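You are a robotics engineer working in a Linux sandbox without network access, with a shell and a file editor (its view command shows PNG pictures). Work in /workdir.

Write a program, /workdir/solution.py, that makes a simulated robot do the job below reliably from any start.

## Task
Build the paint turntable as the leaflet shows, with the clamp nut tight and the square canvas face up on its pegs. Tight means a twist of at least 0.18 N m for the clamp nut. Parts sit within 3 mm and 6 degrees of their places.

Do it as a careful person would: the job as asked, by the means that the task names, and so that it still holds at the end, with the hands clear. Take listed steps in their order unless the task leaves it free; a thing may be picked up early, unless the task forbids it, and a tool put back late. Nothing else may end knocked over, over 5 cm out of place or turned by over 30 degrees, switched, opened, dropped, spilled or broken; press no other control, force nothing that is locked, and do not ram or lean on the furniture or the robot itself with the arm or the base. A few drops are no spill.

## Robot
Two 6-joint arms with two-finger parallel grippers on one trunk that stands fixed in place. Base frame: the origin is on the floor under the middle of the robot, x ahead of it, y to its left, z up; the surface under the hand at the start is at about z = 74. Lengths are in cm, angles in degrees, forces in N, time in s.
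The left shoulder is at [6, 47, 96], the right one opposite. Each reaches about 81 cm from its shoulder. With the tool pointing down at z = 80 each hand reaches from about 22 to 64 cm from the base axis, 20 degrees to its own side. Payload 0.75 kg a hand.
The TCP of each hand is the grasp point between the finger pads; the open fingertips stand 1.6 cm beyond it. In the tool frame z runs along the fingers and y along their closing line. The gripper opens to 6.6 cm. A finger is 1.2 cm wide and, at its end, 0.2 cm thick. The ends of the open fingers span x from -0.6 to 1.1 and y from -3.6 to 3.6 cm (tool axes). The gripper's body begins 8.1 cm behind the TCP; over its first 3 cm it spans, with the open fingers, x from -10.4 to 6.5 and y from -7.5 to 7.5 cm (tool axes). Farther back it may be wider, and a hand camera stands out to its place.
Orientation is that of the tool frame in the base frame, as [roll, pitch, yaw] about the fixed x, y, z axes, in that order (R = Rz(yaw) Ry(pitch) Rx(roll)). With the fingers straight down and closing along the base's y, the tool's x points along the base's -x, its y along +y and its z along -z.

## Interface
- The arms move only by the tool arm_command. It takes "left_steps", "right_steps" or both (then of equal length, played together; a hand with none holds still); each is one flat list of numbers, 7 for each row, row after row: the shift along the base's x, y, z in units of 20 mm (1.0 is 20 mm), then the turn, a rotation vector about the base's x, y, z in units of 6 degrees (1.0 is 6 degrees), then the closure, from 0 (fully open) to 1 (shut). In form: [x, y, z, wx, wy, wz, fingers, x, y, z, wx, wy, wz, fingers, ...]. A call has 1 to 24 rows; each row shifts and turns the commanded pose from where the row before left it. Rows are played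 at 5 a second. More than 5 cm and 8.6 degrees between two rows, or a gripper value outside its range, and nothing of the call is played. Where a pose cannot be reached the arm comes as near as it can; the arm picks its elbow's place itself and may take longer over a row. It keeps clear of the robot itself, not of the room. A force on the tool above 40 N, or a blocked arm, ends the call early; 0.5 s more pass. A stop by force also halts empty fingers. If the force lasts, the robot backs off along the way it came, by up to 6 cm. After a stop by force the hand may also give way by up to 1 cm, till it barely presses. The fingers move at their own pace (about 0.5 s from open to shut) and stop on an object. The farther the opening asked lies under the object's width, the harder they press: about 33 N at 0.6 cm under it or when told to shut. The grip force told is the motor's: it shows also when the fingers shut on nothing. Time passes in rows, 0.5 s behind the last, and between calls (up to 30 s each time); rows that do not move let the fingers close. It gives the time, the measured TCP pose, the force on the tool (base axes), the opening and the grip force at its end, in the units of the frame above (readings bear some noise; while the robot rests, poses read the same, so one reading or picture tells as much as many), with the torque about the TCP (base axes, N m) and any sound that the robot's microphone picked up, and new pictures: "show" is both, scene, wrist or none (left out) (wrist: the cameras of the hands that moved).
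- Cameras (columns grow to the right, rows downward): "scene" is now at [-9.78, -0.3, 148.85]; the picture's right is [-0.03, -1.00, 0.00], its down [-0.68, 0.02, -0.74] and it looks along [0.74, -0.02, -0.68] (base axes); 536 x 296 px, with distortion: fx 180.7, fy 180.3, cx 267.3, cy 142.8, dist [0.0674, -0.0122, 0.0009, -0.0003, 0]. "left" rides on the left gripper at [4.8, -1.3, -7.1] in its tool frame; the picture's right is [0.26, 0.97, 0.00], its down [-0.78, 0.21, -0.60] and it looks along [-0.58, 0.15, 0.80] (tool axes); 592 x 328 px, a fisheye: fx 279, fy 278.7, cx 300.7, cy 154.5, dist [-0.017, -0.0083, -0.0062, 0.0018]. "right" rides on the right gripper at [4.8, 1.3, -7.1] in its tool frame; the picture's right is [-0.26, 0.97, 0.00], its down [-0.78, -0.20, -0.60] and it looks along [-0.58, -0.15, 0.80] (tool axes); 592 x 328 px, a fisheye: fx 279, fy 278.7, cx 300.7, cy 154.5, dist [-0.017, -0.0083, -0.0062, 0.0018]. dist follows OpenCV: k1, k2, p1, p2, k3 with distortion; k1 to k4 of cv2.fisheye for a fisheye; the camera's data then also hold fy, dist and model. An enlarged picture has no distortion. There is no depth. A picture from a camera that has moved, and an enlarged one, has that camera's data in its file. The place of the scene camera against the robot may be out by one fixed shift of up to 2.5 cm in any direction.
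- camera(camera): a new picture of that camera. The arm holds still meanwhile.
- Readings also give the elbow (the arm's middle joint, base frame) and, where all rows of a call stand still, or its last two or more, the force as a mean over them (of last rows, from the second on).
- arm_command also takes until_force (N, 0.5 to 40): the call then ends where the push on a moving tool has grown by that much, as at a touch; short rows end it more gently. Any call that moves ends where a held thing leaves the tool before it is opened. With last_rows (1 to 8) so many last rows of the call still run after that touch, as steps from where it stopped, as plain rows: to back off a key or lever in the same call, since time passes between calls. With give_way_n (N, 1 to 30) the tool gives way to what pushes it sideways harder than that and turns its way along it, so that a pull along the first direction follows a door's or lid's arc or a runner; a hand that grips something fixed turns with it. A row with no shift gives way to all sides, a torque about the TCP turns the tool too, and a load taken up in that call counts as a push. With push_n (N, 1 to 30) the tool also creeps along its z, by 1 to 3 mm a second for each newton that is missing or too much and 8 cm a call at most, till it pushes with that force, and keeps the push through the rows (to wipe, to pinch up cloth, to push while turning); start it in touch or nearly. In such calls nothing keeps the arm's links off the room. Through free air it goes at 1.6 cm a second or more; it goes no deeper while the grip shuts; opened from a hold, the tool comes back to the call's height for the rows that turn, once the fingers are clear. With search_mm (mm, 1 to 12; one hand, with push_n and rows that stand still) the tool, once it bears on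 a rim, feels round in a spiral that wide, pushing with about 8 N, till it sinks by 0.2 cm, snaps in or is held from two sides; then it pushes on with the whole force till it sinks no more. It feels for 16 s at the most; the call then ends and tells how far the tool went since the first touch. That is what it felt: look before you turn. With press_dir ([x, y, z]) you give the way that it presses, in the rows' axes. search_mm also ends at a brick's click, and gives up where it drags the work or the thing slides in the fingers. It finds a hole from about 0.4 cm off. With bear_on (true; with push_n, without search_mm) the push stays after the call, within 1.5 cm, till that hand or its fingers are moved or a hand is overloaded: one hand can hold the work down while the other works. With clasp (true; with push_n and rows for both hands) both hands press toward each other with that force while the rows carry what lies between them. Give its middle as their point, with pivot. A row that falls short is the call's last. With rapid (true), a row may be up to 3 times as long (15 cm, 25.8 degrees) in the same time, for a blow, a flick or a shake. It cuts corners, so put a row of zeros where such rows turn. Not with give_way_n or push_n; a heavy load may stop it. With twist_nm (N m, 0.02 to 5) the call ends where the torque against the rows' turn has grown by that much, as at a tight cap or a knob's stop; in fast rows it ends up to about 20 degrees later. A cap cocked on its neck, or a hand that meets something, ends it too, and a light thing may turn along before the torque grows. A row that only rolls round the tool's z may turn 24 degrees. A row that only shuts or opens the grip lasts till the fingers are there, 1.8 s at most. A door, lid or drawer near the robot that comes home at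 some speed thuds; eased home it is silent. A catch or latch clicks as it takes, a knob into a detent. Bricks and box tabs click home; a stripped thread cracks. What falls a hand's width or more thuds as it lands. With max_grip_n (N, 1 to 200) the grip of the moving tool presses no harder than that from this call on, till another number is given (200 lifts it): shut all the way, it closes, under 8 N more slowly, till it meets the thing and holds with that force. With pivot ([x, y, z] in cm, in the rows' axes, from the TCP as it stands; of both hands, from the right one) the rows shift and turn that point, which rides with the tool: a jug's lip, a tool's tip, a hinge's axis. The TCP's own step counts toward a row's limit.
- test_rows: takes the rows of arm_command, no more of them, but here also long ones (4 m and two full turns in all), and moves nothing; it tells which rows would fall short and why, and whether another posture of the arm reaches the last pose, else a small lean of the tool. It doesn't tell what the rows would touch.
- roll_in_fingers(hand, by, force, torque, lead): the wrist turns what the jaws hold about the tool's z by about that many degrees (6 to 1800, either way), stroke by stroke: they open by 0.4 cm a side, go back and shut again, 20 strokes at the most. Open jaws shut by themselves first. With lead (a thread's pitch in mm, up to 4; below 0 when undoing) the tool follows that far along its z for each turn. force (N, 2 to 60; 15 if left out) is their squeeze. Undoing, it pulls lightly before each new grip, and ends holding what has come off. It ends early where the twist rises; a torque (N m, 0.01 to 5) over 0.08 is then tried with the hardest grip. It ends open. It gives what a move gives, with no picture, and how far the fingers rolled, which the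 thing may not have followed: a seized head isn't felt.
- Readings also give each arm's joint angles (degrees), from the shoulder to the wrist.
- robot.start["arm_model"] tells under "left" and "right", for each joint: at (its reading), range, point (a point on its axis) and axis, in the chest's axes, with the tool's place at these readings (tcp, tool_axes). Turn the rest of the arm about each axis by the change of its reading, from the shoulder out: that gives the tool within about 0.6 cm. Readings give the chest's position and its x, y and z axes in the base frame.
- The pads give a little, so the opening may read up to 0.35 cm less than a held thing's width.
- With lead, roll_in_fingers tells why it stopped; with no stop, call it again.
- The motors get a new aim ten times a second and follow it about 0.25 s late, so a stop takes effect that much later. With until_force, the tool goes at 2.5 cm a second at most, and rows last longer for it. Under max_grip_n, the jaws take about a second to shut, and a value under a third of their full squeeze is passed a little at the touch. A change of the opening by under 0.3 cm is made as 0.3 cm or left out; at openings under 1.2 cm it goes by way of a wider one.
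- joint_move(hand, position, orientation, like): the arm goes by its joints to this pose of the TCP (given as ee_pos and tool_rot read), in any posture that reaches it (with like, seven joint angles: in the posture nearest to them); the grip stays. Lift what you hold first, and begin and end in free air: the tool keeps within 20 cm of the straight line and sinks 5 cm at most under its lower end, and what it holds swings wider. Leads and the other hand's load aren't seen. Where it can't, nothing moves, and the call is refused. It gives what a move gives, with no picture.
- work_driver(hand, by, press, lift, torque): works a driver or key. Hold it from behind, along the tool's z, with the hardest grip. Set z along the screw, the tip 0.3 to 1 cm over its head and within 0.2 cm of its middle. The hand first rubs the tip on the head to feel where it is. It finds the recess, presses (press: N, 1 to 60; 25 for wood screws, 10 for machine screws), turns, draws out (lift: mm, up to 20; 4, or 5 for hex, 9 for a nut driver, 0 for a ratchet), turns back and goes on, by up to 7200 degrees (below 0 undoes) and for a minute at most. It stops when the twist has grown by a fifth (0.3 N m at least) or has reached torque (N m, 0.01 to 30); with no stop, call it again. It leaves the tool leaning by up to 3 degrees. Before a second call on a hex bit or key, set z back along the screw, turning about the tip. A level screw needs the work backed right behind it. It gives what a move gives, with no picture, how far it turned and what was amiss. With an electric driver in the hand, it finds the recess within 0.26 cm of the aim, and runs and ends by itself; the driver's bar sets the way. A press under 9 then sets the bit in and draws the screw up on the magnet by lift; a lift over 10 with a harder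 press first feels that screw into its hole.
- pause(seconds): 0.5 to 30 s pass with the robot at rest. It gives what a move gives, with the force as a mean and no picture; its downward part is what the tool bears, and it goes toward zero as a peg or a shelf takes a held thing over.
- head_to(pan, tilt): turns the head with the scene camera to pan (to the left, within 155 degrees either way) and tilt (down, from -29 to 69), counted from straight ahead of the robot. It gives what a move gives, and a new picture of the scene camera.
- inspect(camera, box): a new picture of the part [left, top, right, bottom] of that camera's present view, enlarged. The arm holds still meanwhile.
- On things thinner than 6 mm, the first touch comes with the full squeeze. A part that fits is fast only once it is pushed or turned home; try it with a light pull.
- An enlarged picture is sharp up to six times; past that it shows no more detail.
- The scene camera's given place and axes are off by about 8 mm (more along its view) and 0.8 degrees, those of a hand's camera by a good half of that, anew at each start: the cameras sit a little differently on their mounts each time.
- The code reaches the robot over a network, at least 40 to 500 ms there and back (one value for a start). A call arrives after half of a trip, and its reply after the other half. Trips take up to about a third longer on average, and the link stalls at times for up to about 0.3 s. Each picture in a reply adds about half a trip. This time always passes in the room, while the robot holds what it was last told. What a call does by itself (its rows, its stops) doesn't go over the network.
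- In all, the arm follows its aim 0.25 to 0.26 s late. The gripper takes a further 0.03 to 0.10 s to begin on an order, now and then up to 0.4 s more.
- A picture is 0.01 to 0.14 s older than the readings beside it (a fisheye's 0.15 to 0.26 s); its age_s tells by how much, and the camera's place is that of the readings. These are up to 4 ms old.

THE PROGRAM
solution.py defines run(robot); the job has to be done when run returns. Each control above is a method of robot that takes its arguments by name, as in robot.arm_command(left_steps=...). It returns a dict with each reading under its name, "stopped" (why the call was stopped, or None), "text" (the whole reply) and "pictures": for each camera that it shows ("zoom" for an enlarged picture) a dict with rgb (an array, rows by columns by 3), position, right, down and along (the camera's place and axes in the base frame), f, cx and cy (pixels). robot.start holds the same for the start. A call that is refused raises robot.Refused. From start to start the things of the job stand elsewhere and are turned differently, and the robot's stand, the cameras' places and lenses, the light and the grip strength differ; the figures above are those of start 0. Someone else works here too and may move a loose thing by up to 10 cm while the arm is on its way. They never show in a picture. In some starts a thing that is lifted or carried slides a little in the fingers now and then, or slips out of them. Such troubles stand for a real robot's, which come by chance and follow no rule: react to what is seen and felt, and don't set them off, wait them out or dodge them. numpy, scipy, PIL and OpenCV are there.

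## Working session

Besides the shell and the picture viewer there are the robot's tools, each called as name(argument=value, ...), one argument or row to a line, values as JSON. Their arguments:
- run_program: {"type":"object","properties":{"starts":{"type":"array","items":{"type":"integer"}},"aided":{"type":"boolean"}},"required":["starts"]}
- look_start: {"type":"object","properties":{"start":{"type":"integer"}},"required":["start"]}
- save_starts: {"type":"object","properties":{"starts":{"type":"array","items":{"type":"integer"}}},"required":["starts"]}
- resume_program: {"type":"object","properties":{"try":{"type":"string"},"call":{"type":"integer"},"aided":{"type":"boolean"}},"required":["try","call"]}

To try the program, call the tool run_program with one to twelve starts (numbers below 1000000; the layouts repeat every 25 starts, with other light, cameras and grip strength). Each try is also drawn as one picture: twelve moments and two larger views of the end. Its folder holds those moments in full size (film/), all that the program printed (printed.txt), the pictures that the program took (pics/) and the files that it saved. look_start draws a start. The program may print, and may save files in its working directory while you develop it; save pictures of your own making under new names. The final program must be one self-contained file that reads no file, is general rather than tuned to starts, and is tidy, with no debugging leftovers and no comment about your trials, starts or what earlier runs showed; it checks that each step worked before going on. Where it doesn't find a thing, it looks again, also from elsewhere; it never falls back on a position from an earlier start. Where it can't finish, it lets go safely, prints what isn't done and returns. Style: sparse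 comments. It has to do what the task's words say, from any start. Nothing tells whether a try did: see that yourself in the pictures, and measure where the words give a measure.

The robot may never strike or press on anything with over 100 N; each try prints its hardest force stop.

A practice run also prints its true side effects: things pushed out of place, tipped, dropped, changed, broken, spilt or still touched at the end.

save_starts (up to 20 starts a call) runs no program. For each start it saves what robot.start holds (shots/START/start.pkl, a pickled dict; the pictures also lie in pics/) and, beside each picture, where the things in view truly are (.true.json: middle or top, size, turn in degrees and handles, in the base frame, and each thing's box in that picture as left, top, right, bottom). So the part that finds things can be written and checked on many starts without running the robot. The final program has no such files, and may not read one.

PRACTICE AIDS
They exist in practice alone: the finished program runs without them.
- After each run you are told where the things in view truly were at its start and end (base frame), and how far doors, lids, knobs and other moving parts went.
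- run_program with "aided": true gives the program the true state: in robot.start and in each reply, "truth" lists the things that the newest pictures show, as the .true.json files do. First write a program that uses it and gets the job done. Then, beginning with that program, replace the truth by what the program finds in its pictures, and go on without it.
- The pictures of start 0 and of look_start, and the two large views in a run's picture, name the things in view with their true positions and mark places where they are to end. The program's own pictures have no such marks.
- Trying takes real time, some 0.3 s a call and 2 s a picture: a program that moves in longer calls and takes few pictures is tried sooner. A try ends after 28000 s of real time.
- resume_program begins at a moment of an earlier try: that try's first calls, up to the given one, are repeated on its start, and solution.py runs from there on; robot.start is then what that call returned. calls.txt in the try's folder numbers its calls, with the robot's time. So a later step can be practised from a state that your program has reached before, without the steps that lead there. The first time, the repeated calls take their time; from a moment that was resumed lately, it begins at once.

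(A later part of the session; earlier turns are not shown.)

```bash
cd /workdir; cat src/d_wfind.py src/e_arm.py src/f_hand.py
```

```text
# ---------------------------------------------------------------- finding loose parts

class Ground:
    """The table, the board on it and the base's plate."""

    def __init__(self, board):
        self.board = self.base = board

    def height(self, points):
        on_board = (np.abs(apply(inv(self.board), points)[..., :2]) < BOARD_MODEL.bounds.hi[:2]).all(-1)
        on_plate = (np.abs(apply(inv(self.base), points)[..., :2]) < PLATE_MODEL.bounds.hi[:2]).all(-1)
        return np.where(on_plate, BOARD + PLATE, np.where(on_board, BOARD, TABLE))

    def dropped(self, kind, T):
        points = apply(T, kind.cloud)
        return shifted(T, EZ * (self.height(points) - points[:, 2]).max())

    def slopes(self, place):
        """The tilts that a step in the ground may give a thing lying near it."""
        ways = circle(0 * EZ, 1.0, 0.2)[:, :3]
        downhill = -(self.height(place + 2.4 * ways) - BOARD) @ ways
        if np.linalg.norm(downhill) < 0.1:
            return [np.eye(3)]
        return [turn(np.cross(EZ, unit(downhill)) * a * DEG) for a in (0, 18, 36)]


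def bluest_square(view):
    """Roughly where the base stands: its plate is bluer than the wood round it."""
    x, y = np.meshgrid(np.arange(15, 95, 0.5), np.arange(-50, 45, 0.5), indexing="ij")
    top = view.sample(view.rgb, view.pixels(np.stack([x, y, np.full_like(x, BOARD + PLATE)], -1))).astype(np.float32) + 8
    blue = np.log(top[..., 2] / top[..., 0]).clip(-0.3, 0.2)
    best = (2 * cv2.blur(blue, (58, 58)) - 1.5 * cv2.blur(blue, (72, 72))).argmax()
    return pose([x.flat[best], y.flat[best], BOARD])


class Plan:
    """A picture laid flat on the level of the loose parts."""

    def __init__(self, view, centre, halves, ground, screen, step=0.12):
        self.view, self.ground, self.screen, self.step, self.level = view, ground, screen, step, BOARD + 1.3
        self.origin = np.r_[np.asarray(centre)[:2] - halves, self.level]
        x, y = np.meshgrid(*[np.arange(0, 2 * h, step) for h in halves], indexing="ij")
        points = self.origin + np.stack([x, y, 0 * x], -1)
        uv = view.pixels(points)
        self.known = view.usable(uv) & ((points - view.T[:3, 3]) @ view.T[:3, 2] > 1)
        self.known[self.known] = ~screen.hides(points[self.known], view.T[:3, 3])
        logs = np.log(cv2.GaussianBlur(view.rgb.astype(np.float32), (0, 0), 0.7) + 6)
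        wood = (np.abs(logs[..., 0] - logs[..., 2] - 0.42) < 0.25) & (view.blind == 0)
        bright = np.median(logs[..., 1][wood]) if wood.mean() > 0.03 else np.median(logs[..., 1]) + 0.5
        r, g, b = np.moveaxis(view.sample(logs, uv), -1, 0)
        self.colour = r - g, b - g, g - bright

    def cells(self, points):
        eye = self.view.T[:3, 3]
        return ((eye + (points - eye) * (self.level - eye[2]) / (points[:, 2:] - eye[2])) - self.origin)[:, :2] / self.step

    def at(self, cell, z):
        eye = self.view.T[:3, 3]
        return eye + (self.origin + np.r_[cell, 0] * self.step - eye) * (z - eye[2]) / (self.level - eye[2])

    def match(self, share, kind, T, scope):
        """Shifts a part's silhouette to where its colour fills it and is missing round it."""
        outlines = [self.cells(apply(T, piece.corners)) for piece in kind.solid.pieces]
        lo = np.floor(np.vstack(outlines).min(0)).astype(int) - 5
        size = np.ceil(np.vstack(outlines).max(0)).astype(int) + 5 - lo
        inside = np.zeros(size, np.uint8)
        for outline in outlines:
            cv2.fillConvexPoly(inside, cv2.convexHull(np.rint((outline - lo)[:, ::-1] * 8).astype(np.int32)), 1, shift=3)
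        rim = cv2.dilate(inside, cv2.getStructuringElement(cv2.MORPH_ELLIPSE, (9, 9))) - inside
        n = int(scope / self.step)
        patch = cv2.warpAffine(share, np.float32([[1, 0, n - lo[1]], [0, 1, n - lo[0]]]), tuple(int(k) for k in size[::-1] + 2 * n),
                               flags=cv2.INTER_NEAREST, borderValue=0.3)
        score = cv2.matchTemplate(patch, (inside / inside.sum() - rim / rim.sum()).astype(np.float32), cv2.TM_CCORR)
        middle = apply(T, kind.middle)
        cell = self.cells(middle[None])[0] + np.unravel_index(score.argmax(), score.shape) - n
        return score.max(), shifted(T, self.at(cell, middle[2]) - middle)

    def stand(self, kind, cell, R):
        """The pose of a part that rests on the ground and has its middle in line with a cell."""
        T = pose(self.at(cell, self.level) - R @ kind.middle, R)
        for _ in range(2):
            T = pose(self.at(cell, apply(self.ground.dropped(kind, T), kind.middle)[2]) - R @ kind.middle, R)
        return T

    def share(self, kind):
        return np.where(self.known, COLOURS[kind.colour](*self.colour), 0.3).astype(np.float32)

    def track(self, thing, scope):
        """Finds a part near its known pose by its outline, whatever lies behind it."""
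        kind, slack = thing.kind, int(self.view.f[0] / 150) + 1
        starts = search(self.view, kind.solid, [thing.T], lattice(0.1, scope, scope, 0), slack, 2, self.screen)
        fit = max((self.fit(kind, T) for T in starts + [thing.T]), key=lambda f: f.score)
        cells = self.cells(apply(fit.T, kind.middle + 0.75 * (kind.cloud - kind.middle)))
        return Thing(kind, fit.T, fit.score * self.view.sample(self.share(kind), cells[None, :, ::-1]).mean() * min(2 * fit.seen, 1))

    def find(self, kind, most=8):
        share = self.share(kind)
        width = (3.5 if kind.long else 0.55 * kind.radius) / self.step
        blob = cv2.GaussianBlur(share * self.known, (0, 0), width) - 0.7 * cv2.GaussianBlur(share * self.known, (0, 0), 2.5 * width)
        peaks = np.argwhere((blob == cv2.dilate(blob, np.ones((15, 15)))) & (blob > (0.03 if kind.long else 0.12)))
        found = []
        for cell in sorted(peaks, key=lambda cell: -blob[tuple(cell)])[:most]:
            slopes = [np.eye(3)] if kind.long else self.ground.slopes(self.at(cell, self.level))
            tried = [self.match(share, kind, self.stand(kind, cell, S @ R), 4 if kind.long else 1.2)
                     for R in kind.rests for S in slopes]
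            best = sorted(tried, key=lambda item: -item[0])[:2 if kind.long else 6]
            fits = [self.refine(share, kind, T) for score, T in best + tried[:1] if score > max(0.22, best[0][0] - 0.25)]
            found += sorted(fits, key=lambda thing: -thing.score)[:1]
        return [thing for thing in found if thing.score > 0.18]

    def fit(self, kind, T):
        scale = self.view.f[0] / np.linalg.norm(T[:3, 3] - self.view.T[:3, 3])
        reach = int(np.clip(0.35 * scale, 3, 12))
        fit = Fit([self.view], kind.solid, T, [0.5, 0.5, 0.2, 0.1, 0.1, 0.2], (reach, 3), screen=self.screen)
        if fit.T[2, 2] > 0.995:
            feet = apply(fit.T, kind.cloud[kind.cloud[:, 2] < 0.1] * 1.3)
            ray, sunk = fit.T[:3, 3] - self.view.T[:3, 3], self.ground.height(feet).max() - fit.T[2, 3]
            fit.T = shifted(fit.T, ray / ray[2] * (sunk - np.clip(sunk, -0.08, 0.08)))
        return fit

    def refine(self, share, kind, T):
        fit = self.fit(kind, self.stand(kind, self.cells(apply(T, kind.middle)[None])[0], T[:3, :3]))
        odd = min(angle_between(fit.T[:3, 2], R[:, 2]) for R in kind.rests) > 12 * DEG
        likely = 1.0 if fit.T[2, 2] > 0.98 else 0.8 if odd else 0.88
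        return Thing(kind, fit.T, likely * fit.score * self.match(share, kind, fit.T, 0)[0])


def sort_out(found, wanted):
    """The best of the findings that neither overlap nor exceed the kit's count."""
    kept = []
    for thing in sorted(found, key=lambda thing: -thing.score):
        free = all(a.kind.solid.distance(apply(inv(a.T), b.middle[None]))[0] > 0.8
                   for other in kept for a, b in ((thing, other), (other, thing)))
        if free and sum(other.kind is thing.kind for other in kept) < wanted(thing.kind):
            kept.append(thing)
    return kept


# ---------------------------------------------------------------- the arms

UPPER, FOREARM, HAND = np.array([5.955, 0, 30.0]), 30.0, 19.98
JOINT_LOW, JOINT_HIGH = np.array([[-170, -100, 15, -168, -100, -168], [170, 68, 170, 168, 120, 168]]) * DEG
STIFFNESS = np.array([67, 410, 350, 120, 57, 16]) * 100.0
OPENING = 6.6
FINE = (1, 1, 0.3, 3, 3, 3)


def about_y(a):
    return np.array([[np.cos(a), 0, np.sin(a)], [0, 1, 0], [-np.sin(a), 0, np.cos(a)]])


def about_z(a):
    return np.array([[np.cos(a), -np.sin(a), 0], [np.sin(a), np.cos(a), 0], [0, 0, 1]])


def forward(shoulder, q):
    upper = about_z(q[0]) @ about_y(q[1])
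    fore = upper @ about_y(q[2])
    tool = fore @ about_z(q[3]) @ about_y(q[4]) @ about_z(q[5])
    return pose(shoulder + upper @ UPPER + fore[:, 2] * FOREARM + tool[:, 2] * HAND, tool)


def inverse(shoulder, T):
    wrist = T[:3, 3] - T[:3, 2] * HAND - shoulder
    upper, kink = np.linalg.norm(UPPER), np.arctan2(UPPER[0], UPPER[2])
    bend = np.arccos(np.clip((wrist @ wrist - upper ** 2 - FOREARM ** 2) / (2 * upper * FOREARM), -1, 1))
    lift = (np.arctan2(np.hypot(*wrist[:2]), wrist[2]) - kink
            - np.arctan2(FOREARM * np.sin(bend), upper + FOREARM * np.cos(bend)))
    M = (about_z(heading(wrist)) @ about_y(lift + bend + kink)).T @ T[:3, :3]
    roll, pitch, twist = np.arctan2(M[1, 2], M[0, 2]), np.arccos(np.clip(M[2, 2], -1, 1)), np.arctan2(M[2, 1], -M[2, 0])
    return np.array([heading(wrist), lift, bend + kink, roll, pitch, twist])


def jacobian(shoulder, q, point=(0, 0, 0)):
    """How a point of the tool shifts and how the tool turns with each joint."""
    now = forward(shoulder, q) @ pose(point)
    return np.array([offset(forward(shoulder, q + d) @ pose(point), now) for d in np.eye(6) * 1e-5]).T * 1e5


def elbow(shoulder, q):
    return shoulder + about_z(q[0]) @ about_y(q[1]) @ UPPER


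def between(A, B, step=3.0, turn_step=6 * DEG):
    """Poses along the straight way from A to B, without A."""
    way = offset(B, A)
    n = int(max(np.linalg.norm(way[:3]) / step, np.linalg.norm(way[3:]) / turn_step)) + 1
    return [nudged(A, way * k / n) for k in range(1, n + 1)]


class Friction:
    """Learns by how much each joint's command has to lead it: by its sag, and by its friction band either way."""

    SCATTER = np.array([0.06, 0.12, 0.18, 0.22, 0.18, 0.22]) * DEG

    def __init__(self):
        self.state = np.array([[0, -0.4, -0.2, 0, 0, 0], [0.16, 0.75, 0.25, 0.12, 0.15, 0.12]]).T * DEG
        self.cov = np.array([np.diag([0.4, band]) for band in (0.04, 0.15, 0.07, 0.03, 0.03, 0.03)]) ** 2 * DEG ** 2

    def lead(self, way):
        return self.state[:, 0] + self.state[:, 1] * way

    def loosen(self, travel):
        self.cov[:, 0, 0] += ((0.02 * DEG + 0.012 * travel) * np.array([0.4, 1.5, 1, 1, 1, 1])) ** 2
        self.cov[:, 1, 1] += ((0.003 * DEG + 0.004 * travel) * np.array([0.1, 1.5, 0.4, 0.1, 0.1, 0.1])) ** 2

    def learn(self, way, short):
        """`short` tells how far each joint fell short of its goal."""
        went = np.where(way != 0, way, -np.sign(short) * (np.abs(short) > self.SCATTER))
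        for j in np.flatnonzero(went):
            row = np.array([1, went[j]])
            gain = self.cov[j] @ row / (row @ self.cov[j] @ row + self.SCATTER[j] ** 2)
            self.state[j] += gain * (short[j] + self.state[j, 1] * (way[j] - went[j]))
            self.cov[j] -= np.outer(gain, row @ self.cov[j])
        self.state[:, 1] = np.clip(self.state[:, 1], 0.08 * DEG, 1.5 * DEG)


class Arm:
    """One arm, moved in true poses: `zero` holds what its joint readings lack of the truth."""

    def __init__(self, robot, name):
        self.robot, self.name, self.side = robot, name, 1 if name == "left" else -1
        self.shoulder = np.array([6.0, 47 * self.side, robot.start["chest position"][2]])
        self.zero, self.friction = np.zeros(6), Friction()
        self.closure, self.squeeze = 0.0, 200
        self.take(robot.start)
        self.aim = self.led(self.read, 0)
        if np.linalg.norm(offset(self.told, pose(R=tool_axes(0, 0)))[3:]) < 2.5 * DEG:
            self.aim[:3, :3] = tool_axes(0, 0)

    def take(self, reply):
        """Blends the rounded readings into one set of joint angles."""
        told = {key[len(self.name) + 1:]: value for key, value in reply.items() if key.startswith(self.name + "_")}
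        self.told = pose(told["ee_pos"], Rotation.from_euler("xyz", told["tool_rot"], degrees=True).as_matrix())
        q = np.delete(told["joint angles"], 2) * DEG * np.where([1, 0, 0, 1, 0, 1], -self.side, 1)
        weight = np.repeat([1 / 0.012, 1 / (0.05 * DEG)], 3)
        J = jacobian(self.shoulder, q) * weight[:, None]
        miss = offset(self.told, forward(self.shoulder, q)) * weight
        self.read = q + np.linalg.solve(J.T @ J + np.eye(6) / (0.03 * DEG) ** 2, J.T @ miss)
        self.gap, self.grip_force, self.reply = told["finger_gap"], told["gripper_force"], reply

    @property
    def T(self):
        return forward(self.shoulder, self.read + self.zero)

    def joints(self, T):
        return inverse(self.shoulder, T) - self.zero

    def strain(self, q):
        """0 for an easy posture, over 1 for one that is out of reach."""
        room = np.minimum(q - JOINT_LOW, JOINT_HIGH - q).min() / DEG
        return max(max(55 - q[2] / DEG, 0) ** 2 / 24 ** 2, (20 - room) / 15, (35 - q[4] / DEG) / 21)

    def led(self, q, way):
        """The commanded pose that brings the joints to q when they come the given way."""
        return forward(self.shoulder, q + self.friction.lead(way))

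    def play(self, aims, **options):
        """Sends the commanded pose through `aims`."""
        poses = [self.aim]
        for aim in aims:
            poses += between(poses[-1], aim, 4.8, 8.4 * DEG)
        rows = [np.r_[offset(b, a) / ([2] * 3 + [6 * DEG] * 3), self.closure] for a, b in zip(poses, poses[1:])]
        for k in range(0, len(rows), 24):
            steps = [float(v) for v in np.concatenate(rows[k:k + 24])]
            self.take(self.robot.arm_command(**{self.name + "_steps": steps}, max_grip_n=self.squeeze, **options))
            if self.reply["stopped"]:
                self.aim = self.led(self.read, 0)
                self.friction.loosen(60 * DEG)
                raise Trouble(f"the {self.name} arm was stopped: {self.reply['stopped']}")
        self.aim = poses[-1]

    def follow(self, path, free=True):
        """Moves through joint angles, leading each joint by its friction, and eases off at the end."""
        start, aims, way = self.read, [], np.zeros(6)
        for q, last in zip(path, [start] + path):
            way = np.where(np.abs(q - last) > 0.02 * DEG, np.sign(q - last), way)
            aims.append(self.led(q, way))
        self.play(aims + aims[-1:] * 2 + [self.led(path[-1], 0)])
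        if free:
            self.friction.loosen(np.abs(path[-1] - start).max())
            self.friction.learn(way, path[-1] - self.read)

    def go(self, *stops, step=3.0, free=True):
        poses = [self.T]
        for T in stops:
            poses += between(poses[-1], T, step)
        path = [self.joints(T) for T in poses[1:]]
        if (np.array(path) < JOINT_LOW + 3 * DEG).any() or (np.array(path) > JOINT_HIGH).any():
            raise Trouble(f"the {self.name} arm cannot reach that far")
        self.follow(path, free)

    def error(self, T, point, weight):
        return offset(T @ pose(point), self.T @ pose(point)) * weight

    def inch(self, T, point=(0, 0, 0), weight=FINE, free=True):
        """A small move with those joints that gain more than their stick-slip spoils."""
        J = jacobian(self.shoulder, self.read + self.zero, point) * np.array(weight)[:, None]
        error, options = self.error(T, point, weight), []
        for used in itertools.product((0, 1), repeat=6):
            K = J * used
            step = np.linalg.solve(K.T @ K + 1e-2 * np.eye(6), K.T @ error)
            options.append((((K @ step - error) ** 2).sum() + (K ** 2).sum() * (0.07 * DEG) ** 2, step))
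        self.follow([self.read + min(options, key=lambda item: item[0])[1]], free)

    def lean_on(self, T, force, point):
        """Moves a point of the tool toward its place in T while it exerts a force, and stays under load."""
        J = jacobian(self.shoulder, self.read + self.zero, point)
        step = np.linalg.solve(J, self.error(T, point, 1)) + J[:3].T @ force / STIFFNESS
        self.play([self.led(self.read + step, np.clip(step / (0.15 * DEG), -1, 1))] * 3)

    def settle(self, T, within=0.06, point=(0, 0, 0), weight=FINE, tries=7, free=True):
        for _ in range(tries):
            miss = np.linalg.norm(self.error(T, point, weight))
            if miss < within:
                return True
            self.go(T, free=free) if miss > 0.5 else self.inch(T, point, weight, free)
        return False

    def fingers(self, gap, squeeze=200):
        self.closure, self.squeeze = float(np.clip(1 - gap / OPENING, 0, 1)), squeeze
        self.play([self.aim] * 3)

    def rest(self, seconds=0.5):
        self.take(self.robot.pause(seconds=seconds))


def filled(a, b, step):
    """Points all over the faces of a box."""
    axes = [np.linspace(lo, hi, int(np.ceil((hi - lo) / step)) + 1) for lo, hi in zip(a, b)]
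    points = np.array(list(itertools.product(*axes)))
    return points[(np.isclose(points, a) | np.isclose(points, b)).any(1)]


HAND_BOXES = [((-3.2, -7.5, -11.1), (2.4, 7.5, -8.1)), ((-10.5, -2.3, -13.5), (-6, 2.3, -8.1)),
              ((3.2, -2.8, -9.5), (6.5, 2.8, -6.3)), ((-6, -2.5, -16), (3, 2.5, -11.1))]
HAND_POINTS = np.vstack([filled(a, b, 1.9) for a, b in HAND_BOXES])
PALM_MODEL = Solid([Block(a, b) for a, b in HAND_BOXES] + [Round(-24, -16, 4)])
FOREARM_MODEL = Solid([Round(0, FOREARM, 3.5)])
HAND_MODEL = Solid(PALM_MODEL.pieces + [Block((-3, -6, -8), (2.2, 6, -1))])


class Hand(Arm):
    """An arm with its camera and its load."""

    def __init__(self, robot, name):
        super().__init__(robot, name)
        self.mount, self.held = np.eye(4), None
        self.lens = View(robot.start["pictures"][name])
        self.lens.T = inv(self.told) @ self.lens.T

    def snap(self, box=None):
        """A picture with the camera's pose in the tool's frame."""
        if box is None:
            view = View(self.robot.camera(camera=self.name)["pictures"][self.name])
        else:
            view = View(self.robot.inspect(camera=self.name, box=[int(v) for v in box])["pictures"]["zoom"])
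        view.T = self.mount @ inv(self.told) @ view.T
        return view

    def look(self, around=None):
        """A picture, enlarged round given points if any. The fingers are blanked out, except in its copy `whole`."""
        box = None
        if around is not None:
            uv = self.lens.pixels(apply(inv(self.T @ self.mount), around))
            half = np.clip(np.ptp(uv, axis=0).max() / 2 + 15, 60, self.lens.height / 2)
            middle = np.clip((uv.min(0) + uv.max(0)) / 2, half, np.array([self.lens.width, self.lens.height]) - half)
            box = np.r_[middle - half, middle + half]
        view = self.snap(box)
        mask = np.zeros_like(view.blind)
        for corners in finger_corners(self.gap, -1) + finger_corners(self.gap, 1):
            points = apply(inv(view.T), np.vstack([np.linspace(a, b, 12) for a, b in itertools.combinations(corners, 2)]))
            uv = view.project(points[points[:, 2] > 0.3]).clip(-4000, 4000)
            cv2.fillConvexPoly(mask, cv2.convexHull(np.rint(uv).astype(np.int32)), 1)
        view.T = self.T @ view.T
        view.whole = copy.copy(view)
        view.maps, view.blind = {}, view.blind | cv2.dilate(mask, np.ones((int(view.f[0] / 130) * 2 + 1,) * 2, np.uint8))
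        return view

    def find_mount(self):
        """Finds where the camera truly sits by the fingers in its pictures."""
        views, left = [], (self.lens.width - self.lens.height) // 2
        for gap in (2.6, 4.6, OPENING):
            self.fingers(gap)
            self.rest()
            views.append(self.snap([left, 0, left + self.lens.height, self.lens.height]))
            views[-1].body = Fingers(self.gap)
        starts = search(views[1], views[1].body, [np.eye(4)], lattice(0.12, 1, 0.8, 1), 3, 6)
        fit = max((Fit(views, None, T, [0.4] * 3 + [0.008] * 3, (8, 4), prior=np.eye(4)) for T in starts), key=lambda f: f.score)
        self.mount = inv(fit.T) @ self.mount
        return fit.score

    def shape(self, gap, tips=0.0):
        """Points on the gripper, each with the room it needs."""
        parts = [(HAND_POINTS, 0.6), (np.outer([-17, -20, -22], EZ), 4.0)]
        for blade, root in (finger_corners(gap, -1), finger_corners(gap, 1)):
            points = np.vstack([np.linspace(blade[a], blade[b], 12) for a, b in ((0, 4), (1, 5), (2, 7), (3, 6))])
            parts += [(points, tips + 0.08 * (1.7 - points[:, 2])), (root, 0.4)]
        return np.vstack([np.c_[points, np.broadcast_to(room, len(points))] for points, room in parts])

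    def sweep(self, joints, shape):
        """The points of a shape and of the forearm in each posture."""
        sets = []
        for q in joints:
            T = forward(self.shoulder, q + self.zero)
            forearm = np.linspace(apply(T, -HAND * EZ), elbow(self.shoulder, q + self.zero), 8)
            sets.append(np.vstack([np.c_[apply(T, shape[:, :3]), shape[:, 3]], np.c_[forearm, np.full(8, 4.0)]]))
        return np.array(sets)

    def load(self):
        """The held part, or nothing, as bodies in the room."""
        return [(self.held.kind.solid, self.T @ self.held.T)] if self.held else []

    def bodies(self, T, gap):
        return [(Solid([Hull(corners) for side in (-1, 1) for corners in finger_corners(gap, side)]), T), (PALM_MODEL, T)]

    def forearm(self):
        wrist = apply(self.T, -HAND * EZ)
        return FOREARM_MODEL, pose(wrist, swing(EZ, unit(elbow(self.shoulder, self.read + self.zero) - wrist)))

    def finger_bodies(self):
        return self.bodies(self.T, self.gap)[:1]

    def gripping(self, width):
        return max(width - 0.5, 0.08) < self.gap < width + 0.3
```

```bash
cd /workdir; cat src/g_bench.py
```

```text
# ---------------------------------------------------------------- the workplace

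def clearance(points, bodies):
    """For each set of points (x, y, z, room needed), how much more room than needed the bodies leave it."""
    flat_points = points.reshape(-1, 4)
    least = np.full(len(flat_points), 4.0)
    columns = np.ascontiguousarray(flat_points.T)
    for solid, T in bodies:
        corners = apply(T, solid.bounds.corners)
        near = np.ones(len(least), bool)
        for k in range(3):
            near &= (columns[k] + columns[3] > corners[:, k].min() - 3) & (columns[k] - columns[3] < corners[:, k].max() + 3)
        if near.any():
            least[near] = np.minimum(least[near], solid.distance(apply(inv(T), flat_points[near, :3])) - flat_points[near, 3])
    return least.reshape(points.shape[:-1]).min(-1)


class Bench:
    """Knows where everything stands, and moves the hands clear of it."""

    def __init__(self, robot):
        self.robot = robot
        self.hands = self.left, self.right = Hand(robot, "left"), Hand(robot, "right")
        self.ground, self.anchor, self.leaflet, self.head, self.wide = None, None, None, np.eye(4), None
        self.things, self.ghosts, self.on_base, self.on_rotor = [], [], [], []
        self.rotor = pose(EZ * HUB_SEAT)

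    @property
    def base(self):
        return self.ground.base

    def furniture(self):
        room = [(PLATFORM_MODEL, pose()), (TABLE_MODEL, pose())]
        if self.ground:
            board = self.ground.board
            room += [(BOARD_MODEL, board), (SIDE_WALL_MODEL, board), (LEAFLET_MODEL, self.leaflet)]
            room += [(HOLDER_MODEL, board @ pose([-12.4, 20.6 + 4.7 * k, 0])) for k in range(4)]
        return room

    def fixed_parts(self):
        return BASE.members + [(thing.kind.solid, thing.T) for thing in self.on_base]

    def turning_parts(self):
        return [(thing.kind.solid, thing.T) for thing in self.on_rotor] + [(SQUARE_MODEL, pose())] * (len(self.on_rotor) == 1)

    def rotor_bodies(self, by=0.0):
        return [(solid, self.base @ self.rotor @ spin(by) @ T) for solid, T in self.turning_parts()]

    def fixed_bodies(self):
        return [(solid, self.base @ T) for solid, T in self.fixed_parts()]

    def standing(self):
        return self.furniture() + self.fixed_bodies()

    def lying(self, without=None):
        return [(thing.kind.solid, thing.T) for thing in self.things if thing is not without]

    def bodies(self, without=None):
        """All that a hand may run into."""
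        return self.standing() + self.lying(without) + self.rotor_bodies() if self.ground else self.furniture()

    def other(self, hand):
        return self.right if hand is self.left else self.left

    def room(self, hand, joints, shape, *groups):
        """For each group of bodies, the spare room round a hand and its forearm in each posture."""
        points = hand.sweep(joints, shape)
        return [clearance(points, bodies) for bodies in groups]

    def raised(self, hand, T, z):
        """Joint angles for T lifted to height z and drawn in as far as the reach demands."""
        T = shifted(T, EZ * max(z - T[2, 3], 0))
        wrist = apply(T, -HAND * EZ) - hand.shoulder
        spare = np.sqrt(max(58.8 ** 2 - wrist[2] ** 2, 100)) - np.hypot(*wrist[:2])
        return hand.joints(shifted(T, flat(heading(wrist)) * min(spare, 0)))

    def line(self, hand, a, b):
        way = offset(forward(hand.shoulder, b), forward(hand.shoulder, a))
        n = int(max(np.linalg.norm(way[:3]) / 3.2, np.linalg.norm(way[3:]) / (7 * DEG), np.abs(b - a).max() / (7 * DEG))) + 1
        return list(np.linspace(a, b, n + 1)[1:])

    def travel(self, hand, T, without=None):
        """Moves a hand to T by the lowest way that is clear."""
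        goal, shape, other = hand.joints(T), hand.shape(hand.gap), self.other(hand)
        if hand.strain(goal) > 1:
            raise Trouble(f"the {hand.name} hand cannot get there")
        if hand.held:
            cloud = apply(hand.held.T, hand.held.kind.cloud)
            shape = np.vstack([shape, np.c_[cloud, np.zeros(len(cloud))]])
        bodies = self.bodies(without) + [(HAND_MODEL, other.T)] + other.load()
        start, best = hand.T, None
        for rise in (None, 0, 3, 6, 10, 15, 21):
            stops = [] if rise is None else [self.raised(hand, S, max(start[2, 3], T[2, 3]) + rise) for S in (start, T)]
            stops = [hand.read] + stops + [goal]
            path = [q for a, b in zip(stops, stops[1:]) if np.abs(b - a).max() > 1e-6 for q in self.line(hand, a, b) + [b]]
            checked = [hand.read] + [q for a, b in zip([hand.read] + path, path) for q in ((a + b) / 2, b)]
            spare, = self.room(hand, checked, shape, bodies)
            places = np.array([forward(hand.shoulder, q)[:3, 3] for q in checked])
            needed = np.min([spare[k] + 0.2 * np.linalg.norm(places - places[k], axis=1) for k in (0, -1)], axis=0)
            lack = (np.minimum(needed, 1.6) - spare).max()
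            if (np.array(checked) < JOINT_LOW).any() or (np.array(checked) > JOINT_HIGH).any():
                continue
            if best is None or lack < best[0] - 0.1:
                best = lack, path, spare.min() - min(spare[0], spare[-1], 0.3)
            if lack < 0.25:
                break
        if best is None or best[2] < -0.25:
            raise Trouble(f"no clear way for the {hand.name} hand")
        if best[1]:
            hand.follow(best[1][:-1])

    def park(self, *hands):
        for hand in hands or self.hands:
            T = pose([27, hand.side * 46, 112], tool_axes(-hand.side * 8 * DEG, 0))
            if np.linalg.norm(offset(hand.T, T)[:3]) > 5:
                self.travel(hand, T)

    def overview(self, points=None):
        """A picture from the head, enlarged round given points if any."""
        if points is None:
            view = View(self.robot.camera(camera="scene")["pictures"]["scene"])
        else:
            uv = self.wide.pixels(apply(inv(self.head), points))
            box = np.r_[uv.min(0).clip(0), np.minimum(uv.max(0), [self.wide.width, self.wide.height])]
            view = View(self.robot.inspect(camera="scene", box=[int(v) for v in box])["pictures"]["zoom"])
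        view.T = self.head @ view.T
        return view

    def find_station(self):
        """Finds base, board, rack and leaflet from the head."""
        for hand in self.hands:
            hand.follow(self.line(hand, hand.read, self.raised(hand, hand.T, 108)))
        self.park()
        for pan, tilt in ((0, 46), (-12, 52), (12, 40)):
            self.wide = View(self.robot.head_to(pan=pan, tilt=tilt)["pictures"]["scene"])
            guess = bluest_square(self.wide)
            view = self.overview(apply(guess, Block((-20, -47, 0), (20, 47, 6)).corners))
            starts = search(view, STATION, [guess @ spin(a * DEG) for a in range(-8, 9, 2)], lattice(0.4, 3, 3, 2.1), 2, 4)
            fit = max((Fit([view], STATION, T, [2, 2, 2, 0.03, 0.03, 0.03], (6, 3, 3)) for T in starts), key=lambda f: f.score)
            if fit.score > 0.55:
                break
        else:
            raise Trouble("the base was not found")
        self.ground = Ground(level(fit.T, BOARD))
        self.head = self.base @ inv(fit.T)
        view = self.overview()
        starts = search(view, LEAFLET_MODEL, [self.base @ pose([26, 0, TABLE - BOARD]) @ spin(a * DEG) for a in range(-24, 25, 3)],
                        lattice(1, 8, 22, 0), 1, 3)
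        self.leaflet = max((Fit([view], LEAFLET_MODEL, T, [2, 2, 0.01, 0.001, 0.001, 0.1], (4, 3)) for T in starts),
                           key=lambda f: f.score).T
        self.things = [Thing(WALL, self.base @ T) for T in RACKED_WALLS] + [Thing(CANVAS, self.base @ RACKED_CANVAS)]

    def find_mount(self, hand):
        """Shows the fingers to their camera before a bright background."""
        for place, yaw in (((-4, 30), 0), ((0, 22), 35), ((-8, 36), -20)):
            T = pose([*apply(self.base, [place[0], place[1] * hand.side, 0])[:2], 100], tool_axes(-hand.side * yaw * DEG, 0))
            self.travel(hand, forward(hand.shoulder, self.raised(hand, T, 100) + hand.zero))
            hand.mount = np.eye(4)
            if hand.find_mount() > 0.55:
                return
        raise Trouble(f"the {hand.name} hand's camera does not find the fingers")

    def sight_station(self, hand):
        """The station's pose in the tool's frame, looked for within all that the arm may be off."""
        view = hand.look()
        eye = pose(view.T[:3, 3])
        poses = [eye @ pose(R=turn(w)) @ inv(eye) @ self.base for w in lattice(3.5 * DEG, *[7.1 * DEG] * 3)[::2]]
        for halves in ((2, 2, 1), (6, 6, 3)):
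            starts = search(view, COARSE_STATION, poses, lattice(1.0, *halves), 6, 5)
            fit = max((Fit([view], COARSE_STATION, T, [2, 2, 2, 0.1, 0.1, 0.1], (14, 6)) for T in starts), key=lambda f: f.score)
            fit = Fit([view], STATION, fit.T, [2, 2, 2, 0.1, 0.1, 0.1], (5, 3))
            if fit.score > 0.55 and fit.count > 500:
                return inv(hand.T) @ fit.T
        return None

    def calibrate(self):
        """Finds what each joint's reading lacks, and the station's true place, from several views of it."""
        sightings = []
        for hand in self.hands:
            self.find_mount(hand)
            for back, aside, height, swivel, lean in ((20, 0, 100, 0, 5), (12, 10, 98, -45, 0), (12, -8, 98, 40, 20),
                                                      (32, 6, 100, -10, 25), (22, -16, 101, 35, 0)):
                way = heading(self.base[:3, 3] - hand.shoulder)
                place = self.base[:3, 3] - flat(way) * back - flat(way + np.pi / 2) * aside * hand.side
                T = pose([*place[:2], height], tool_axes(way - hand.side * swivel * DEG, lean * DEG))
                self.travel(hand, forward(hand.shoulder, self.raised(hand, T, height) + hand.zero))
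                seen = self.sight_station(hand)
                if seen is not None:
                    sightings.append((hand, hand.read, seen))
                    self.adjust(sightings)
            if sum(sighting[0] is hand for sighting in sightings) < 3:
                raise Trouble(f"the {hand.name} hand's camera does not find the base")
            self.park(hand)

    def adjust(self, sightings):
        def misses(x):
            board = pose([x[0], x[1], BOARD], turn(EZ * x[2]))
            zeros = dict(zip(self.hands, x[3:].reshape(2, 6)))
            errors = [offset(forward(hand.shoulder, q + zeros[hand]) @ seen, board) / np.repeat([0.15, 0.25 * DEG], 3)
                      for hand, q, seen in sightings]
            return np.r_[np.concatenate(errors), x[3:] / (np.tile([1.5, 1.5, 1.5, 3, 3, 5], 2) * DEG), (x[:3] - start[:3]) / [3, 3, 0.03]]

        start = np.r_[self.base[:2, 3], heading(self.base[:3, 0]), self.left.zero, self.right.zero]
        x = least_squares(misses, start, loss="soft_l1", f_scale=2, x_scale="jac").x
        self.left.zero, self.right.zero = x[3:].reshape(2, 6)
        move = pose([x[0], x[1], BOARD], turn(EZ * x[2])) @ inv(self.base)
        self.ground, self.leaflet, self.head = Ground(move @ self.base), move @ self.leaflet, move @ self.head
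        for thing in self.things:
            thing.T = move @ thing.T
```

```bash
cd /workdir; cat src/h_handle.py
```

```text
# ---------------------------------------------------------------- taking and setting down

def retreat(tool, kind=None):
    """The way by which a hand comes and goes, so that its camera keeps the part in view."""
    return -tool[:3, 2] if kind is CANVAS else unit(EZ - 2 * tool[:3, 2])


class Handler(Bench):
    """Finds loose parts, takes them and sets them down."""

    def blinds(self):
        """What may hide a loose part from a camera."""
        return Group([(PLATFORM_MODEL, pose()), (LEAFLET_MODEL, self.leaflet)]
                     + self.fixed_bodies()[1:] + self.rotor_bodies()
                     + [(thing.kind.solid, thing.T) for thing in self.things if thing.kind not in LOOSE])

    def wanted(self, kind):
        return kind.count - sum(thing.kind is kind for thing in self.on_base + self.on_rotor)

    def loose_in(self, view, centre, halves, kinds):
        plan = Plan(view, centre, halves, self.ground, self.blinds())
        return [thing for kind in kinds if self.wanted(kind) for thing in plan.find(kind, 3 + kind.count)
                if not any(kind is ghost.kind and np.linalg.norm(thing.middle - ghost.middle) < 2 for ghost in self.ghosts)]

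    def survey(self, rows=(12, 42)):
        """Finds the loose parts from the head."""
        self.park()
        found = []
        for x, y in itertools.product((-10, 12), rows):
            centre, halves = apply(self.ground.board, [x, y, 0]), np.array([14, 19])
            found += self.loose_in(self.overview(centre + Block(np.r_[-halves, -1], np.r_[halves, 3]).corners), centre, halves, LOOSE)
        self.things = [thing for thing in self.things if thing.kind not in LOOSE] + sort_out(found, self.wanted)

    def hover(self, hand, point, distance=7.0):
        """Brings a hand to where its camera looks down at a point."""
        for lean in range(10, 70, 8):
            T = pose(point, tool_axes(heading(point - hand.shoulder), lean * DEG))
            T = shifted(T, retreat(T) * distance)
            if hand.strain(hand.joints(T)) < 0.6 and self.room(hand, [hand.joints(T)], hand.shape(OPENING), self.bodies())[0][0] > 1:
                break
        self.park(self.other(hand))
        hand.closure = 0.0
        self.travel(hand, T)

    def hunt(self, kind):
        """Looks all over the table for a missing part, first from the head and then from the hands."""
        self.survey((-48, -18, 12, 42))
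        for x, y in ((-14, 44), (-14, 24), (6, 44), (6, 24), (-10, 4), (8, 4), (-12, -16), (8, -16)):
            if any(thing.kind is kind for thing in self.things):
                return
            hand, centre = self.left if y > 0 else self.right, apply(self.ground.board, [x, y, 0])
            try:
                self.hover(hand, centre, 19)
            except Trouble:
                continue
            found = [thing for thing in self.loose_in(hand.look(), centre, np.array([14, 14]), [kind]) if thing.score > 0.3]
            self.things = sort_out(self.things + found, self.wanted)

    def spot(self, view, thing, scope):
        """Looks for a part within `scope` of where it was, and notes where it is."""
        kind = thing.kind
        self.last_view = view
        if kind not in LOOSE:
            return self.spot_racked(view, thing, scope)
        halves = np.full(2, scope + kind.radius + 2.5)
        plan = Plan(view, thing.middle, halves, self.ground, self.blinds(), 0.08 if scope < 4 and not kind.long else 0.12)
        found = [other for other in plan.find(kind, 4) + [plan.track(thing, 0.8)]
                 if np.linalg.norm(other.middle - thing.middle) < scope and other.score > 0.25
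                 and all(np.linalg.norm(other.middle - known.middle) > 1.5 for known in self.things if known is not thing)]
        if found:
            best = max(found, key=lambda other: other.score - 0.03 * np.linalg.norm(other.middle - thing.middle))
            thing.T, thing.score = kind.nearest(best.T, thing.T), best.score
        return bool(found)

    def spot_racked(self, view, thing, scope):
        screen = Group([(other.kind.solid, other.T) for other in self.things if other is not thing and other.kind not in LOOSE])
        shifts = lattice(0.2, scope, 0.5, 0.3) @ self.ground.board[:3, :3].T
        starts = [thing.T] + search(view, thing.kind.solid, [thing.T], shifts, 2, 3, screen)
        foot = pose([*thing.middle[:2], BOARD], self.ground.board[:3, :3])
        sigma = play(foot, thing.T, [1, 0.25, 0.2, 0.04, 0.01, 0.015])
        fit = max((Fit([view], thing.kind.solid, T, sigma, (6, 3), thing.T, screen) for T in starts), key=lambda f: f.score)
        if fit.score > 0.35:
            thing.T, thing.score = fit.T, fit.score
        return fit.score > 0.35

    def ways(self, hand, kind, T, opening, grasps=None, without=None, by=0.0):
        """For each grasp the cost and the tool pose of the best way to apply it to a part at T, the turntable turned `by`."""
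        tools = [T @ S @ G for G in grasps or kind.grasps for S in kind.turns]
        cost = np.array([1.5 * (1 + tool[2, 2]) if tool[2, 2] < 0.1 else np.inf for tool in tools])
        for i in np.flatnonzero(np.isfinite(cost)):
            q = hand.joints(tools[i])
            cost[i] += 3 * hand.strain(q) + 0.1 * abs(q[5]) if hand.strain(q) <= 1 else np.inf
        shape, standing = hand.shape(min(kind.width + opening, OPENING)), self.standing()
        floors = [body for body in standing if body[0] in (TABLE_MODEL, BOARD_MODEL, PLATE_MODEL)]
        built = [body for body in standing if body[0] not in (TABLE_MODEL, BOARD_MODEL, PLATE_MODEL)]
        built += self.rotor_bodies(by)
        for up, back in ((0, 0), (0, 2.5), (4.5, 0), (0, 2.8 if kind is CANVAS else 6), (2.2, 0)):
            rows = cost.reshape(-1, len(kind.turns))
            rows[rows > rows.min(1, keepdims=True) + (2.5 if up or back else 1e3)] = np.inf
            some = np.flatnonzero(np.isfinite(cost))
            if not len(some):
                break
            postures = [hand.joints(shifted(tools[i], up * EZ + back * retreat(tools[i], kind))) for i in some]
            low, spare, free = self.room(hand, postures, shape, floors * (not up), built + [(kind.solid, T)] * (not up), self.lying(without))
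            cost[some] += 6 * ramp(low, 0.04, -0.12) + 0.5 * ramp(spare, 0.7, 0) + 2.5 * ramp(free, 1.1, 0.1) ** 2
            cost[some[(np.minimum(spare, low) < -0.12) | (free < 0.1) | (np.array([hand.strain(q) for q in postures]) > 1)]] = np.inf
        rows = cost.reshape(-1, len(kind.turns))
        return rows.min(1), [tools[i * len(kind.turns) + k] for i, k in enumerate(rows.argmin(1))]

    def pick(self, hand, thing, G):
        """Takes a part with grasp G. Returns False if the part turns out not to be where it was thought to be."""
        kind = thing.kind
        for distance, scope in ((7.0, 3.0), (2.5, 1.2)):
            options = [(*self.ways(hand, kind, thing.T, opening, [G], thing), opening) for opening in (1.2, 2.0)]
            cost, (tool,), opening = min(options, key=lambda option: option[0][0] - 0.3 * option[2])
            if np.isinf(cost[0]):
                return False
            hand.closure = 1 - min(kind.width + opening, OPENING) / OPENING
            self.travel(hand, shifted(tool, retreat(tool, kind) * distance))
            before, wide = thing.T, hand.look() if scope > 2 or kind.long else None
            near = wide if kind.long else hand.look(thing.middle + lattice(1, 1, 1, 0) * (scope + kind.radius + 1))
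            if not (self.spot(near, thing, scope) or self.spot(wide or hand.look(), thing, 13)):
                self.ghosts.append(thing)
                raise Trouble(f"the {kind.name} is not where it was")
            if np.linalg.norm(thing.T[:3, 3] - before[:3, 3]) > scope or angle_between(thing.T[:3, 2], before[:3, 2]) > 25 * DEG:
                return False
            for other in self.things:
                if scope > 2 and other is not thing and other.kind in LOOSE and np.linalg.norm(other.middle - thing.middle) < 12:
                    self.spot(wide, other, 1.5)
        tool = thing.T @ inv(before) @ tool
        hand.go(tool, step=1.2)
        hand.settle(tool, 0.15, weight=(1, 1, 1.5, 1, 1, 1), tries=5)
        hand.fingers(0)
        if not hand.gripping(kind.width):
            hand.fingers(kind.width + opening)
            hand.go(shifted(hand.T, retreat(tool, kind) * 6), step=1.5)
            raise Trouble(f"the fingers missed the {kind.name}")
        self.things.remove(thing)
        hand.held = Thing(kind, inv(G))
        hand.go(shifted(hand.T, EZ * 4.5), step=1.5)
        self.check_load(hand, [self.load_view(hand)])
        return True

    def let_go(self, hand, opening=0.9):
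        kind, hand.held = hand.held.kind, None
        hand.fingers(kind.width + opening)
        hand.go(shifted(hand.T, retreat(hand.T, kind) * (2.8 if kind is CANVAS else 4.5)), step=1.5, free=False)

    def put_down(self, hand, goal, tool):
        """Sets the held part down on the ground."""
        kind = hand.held.kind
        self.travel(hand, shifted(self.aimed(hand, goal, tool), 3 * EZ))
        self.check_load(hand, [self.load_view(hand)])
        tool = self.aimed(hand, goal)
        hand.go(shifted(tool, 0.25 * EZ), step=1.2)
        hand.settle(shifted(tool, 0.03 * EZ), 0.1, weight=(0.3, 0.3, 1, 1.5, 1.5, 0.5), tries=4, free=False)
        self.things.append(Thing(kind, self.ground.dropped(kind, hand.T @ hand.held.T)))
        self.let_go(hand)

    def load_view(self, hand):
        return hand.look(None if hand.held.kind.long else apply(hand.T @ hand.held.T, hand.held.kind.solid.bounds.corners * 1.3))

    def check_load(self, hand, views, screen=()):
        """Measures how the held part sits in the fingers."""
        kind, T, views = hand.held.kind, hand.T @ hand.held.T, [view.whole for view in views]
        if not hand.gripping(kind.width):
            hand.held = None
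            raise Trouble(f"the {kind.name} slipped out of the fingers")
        screen = Group(hand.finger_bodies() + list(screen))
        body = Squashed(kind.solid, min((hand.gap + 0.18) / kind.width, 1)) if kind is WASHER else kind.solid
        pad = hand.T @ pose([0.2, 0, 1.1])
        starts = [pad @ pose(R=turn(EY * a * DEG)) @ inv(pad) @ T for a in (-16, -8, 0, 8, 16)]
        starts = [T] + search(views[0], body, starts, lattice(0.1, 0.7, 0, 0.7) @ pad[:3, :3].T, int(views[0].f[0] / 150) + 1, 3, screen)
        sigma = play(pad, T, [0.4, 0.04, 0.4, 0.025, 0.2, 0.025])
        fit = max((Fit(views, body, S, sigma, (int(views[0].f[0] / 70) + 4, 4), T, screen) for S in starts), key=lambda f: f.score)
        hand.held = Thing(kind, inv(hand.T) @ fit.T, fit.score)
        self.last_view = views[-1]
        return fit.score

    def check_base(self, hand, views, scope=0.3):
        """Measures the base's pose as this hand finds it."""
        body = Group(self.fixed_parts())
        screen = Group(hand.load() + self.rotor_bodies())
        starts = [self.base] + search(views[0], body, [self.anchor], lattice(0.15, *[scope] * 3), 3, 2, screen)
        sigma = [0.3, 0.3, 0.3, 0.012, 0.012, 0.012]
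        fit = max((Fit(views[:1], body, T, sigma, (8, 4), self.anchor, screen) for T in starts), key=lambda f: f.score)
        if fit.score > 0.4:
            self.ground.base = Fit(views, body, fit.T, sigma, (8, 4), self.anchor, screen).T if len(views) > 1 else fit.T
        return fit.score

    def base_view(self, margin=0.0):
        view = self.overview(apply(self.anchor, Block((-15 - margin, -15 - margin, 0), (15 + margin, 15 + margin, 14)).corners))
        view.screen = Group([body for hand in self.hands for body in hand.bodies(hand.T, hand.gap) + [hand.forearm()]])
        return view

    def align_head(self):
        """Makes the head's close pictures agree with the hands on the base's place."""
        self.anchor = self.base
        fit = Fit([self.base_view()], Group(self.fixed_parts()), self.anchor, [0.5, 0.5, 0.5, 0.003, 0.003, 0.01], (6, 3, 3),
                  screen=Group(self.rotor_bodies()))
        if fit.score > 0.5:
            self.head = self.anchor @ inv(fit.T) @ self.head

    def witness(self):
        """A close picture from the head, by which the base is found anew."""
        body = Group(self.fixed_parts())
        for scope, step, turns in ((0.6, 0.15, [0]), (12, 0.4, range(-30, 31, 3))):
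            view = self.base_view(scope)
            screen = Group(self.left.load() + self.right.load() + self.rotor_bodies() + self.lying())
            starts = search(view, body, [self.anchor @ spin(a * DEG) for a in turns], lattice(step, scope, scope, 0), 2, 3, screen)
            fit = max((Fit([view], body, T, [0.5, 0.5, 0.01, 0.0005, 0.0005, 0.02], (5, 3), screen=screen) for T in starts),
                      key=lambda f: f.score)
            print('witness %.2f' % fit.score, fit.count, offset(fit.T, self.anchor))
            if fit.score > 0.5:
                self.ground.base = self.anchor = level(fit.T, BOARD)
                return view
        raise Trouble("the base is not to be seen")

    def check_rotor(self, hand, views, scope):
        """Measures the turntable's pose, which may have turned by `scope`."""
        body, T = Group(self.turning_parts()), self.base @ pose(EZ * HUB_SEAT) @ spin(heading(self.rotor[:3, 0]))
        screen = Group(hand.load() + [(HAND_MODEL, self.other(hand).T)])
        turned = [T @ spin(a) for a in lattice(3 * DEG, scope)[:, 0]]
        starts = [T] + search(views[0], body, turned, lattice(0.1, 0.11, 0.11, 0.11), int(views[0].f[0] / 200) + 1, 3, screen)
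        sigma = play(T, T, [0.06, 0.06, 0.04, 0.008, 0.008, 0.5])
        reaches = (int(views[-1].f[0] / 100) + 4, 4)
        fit = max((Fit(views, body, S, sigma, reaches, T, screen) for S in starts), key=lambda f: f.score)
        if fit.score > 0.3:
            self.rotor = inv(self.base) @ fit.T
        self.last_view = views[-1]
        return fit.score

    def aimed(self, hand, goal, tool=None):
        """The tool pose near `tool` that brings the held part to goal."""
        return hand.held.kind.nearest(goal, (hand.T if tool is None else tool) @ hand.held.T) @ inv(hand.held.T)


    def lower(self, hand, tool, entry, patience=3):
        """Eases the held part down to its seat, which it may first touch `entry` above it. Returns the height left."""
        point, lever = hand.held.T[:3, 3], hand.held.kind.lever
        tool = shifted(tool, -0.06 * flat(heading(tool[:3, 3] - hand.shoulder)))
        stuck, waited, lowest = 0, 0, np.inf
        while True:
            miss = hand.error(tool, point, 1)
            height = -miss[2]
            if height > entry + 0.05 and np.linalg.norm(miss * (1, 1, 0, 0, 0, lever[2] - 3)) > 0.1 and waited < 6:
                waited += 1
                hand.inch(shifted(tool, EZ * max(height - 0.1, entry + 0.3)), point, (1, 1, 0.3) + lever)
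                continue
            stuck, lowest = (0, height) if height < lowest - 0.08 else (stuck + 1, lowest)
            if height < 0.1 or stuck >= patience + 3 * (height > entry + 0.15):
                return height
            step = (0.22 if height > entry - 0.6 else 0.4) + 0.05 * stuck
            hand.inch(shifted(tool, EZ * max(height - step, -0.15)), point, (1, 1, 1) + lever, free=height > entry + 0.15)

    def press(self, hand, R, tip, goal, most):
        """Bears straight down with a point of the tool till it sinks no more. Returns its height over the point `goal`."""
        force, aside, stuck, lowest = 0.0, np.zeros(3), 0, np.inf
        while stuck < 2:
            height = apply(hand.T, tip)[2] - goal[2]
            if height < -0.5:
                break
            target = goal + EZ * max(height - 0.35, -0.4)
            hand.lean_on(pose(target + aside - R @ tip, R), -EZ * force, tip)
            short = target - apply(hand.T, tip)
            stuck, lowest = (stuck + (force >= most), lowest) if height > lowest - 0.1 else (0, height)
            force, aside = np.clip(force - 11 * short[2], 0, most), np.clip(aside + 0.6 * short * [1, 1, 0], -0.6, 0.6)
        height = apply(hand.T, tip)[2] - goal[2]
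        hand.lean_on(hand.T, -EZ * force / 3, tip)
        return height
```

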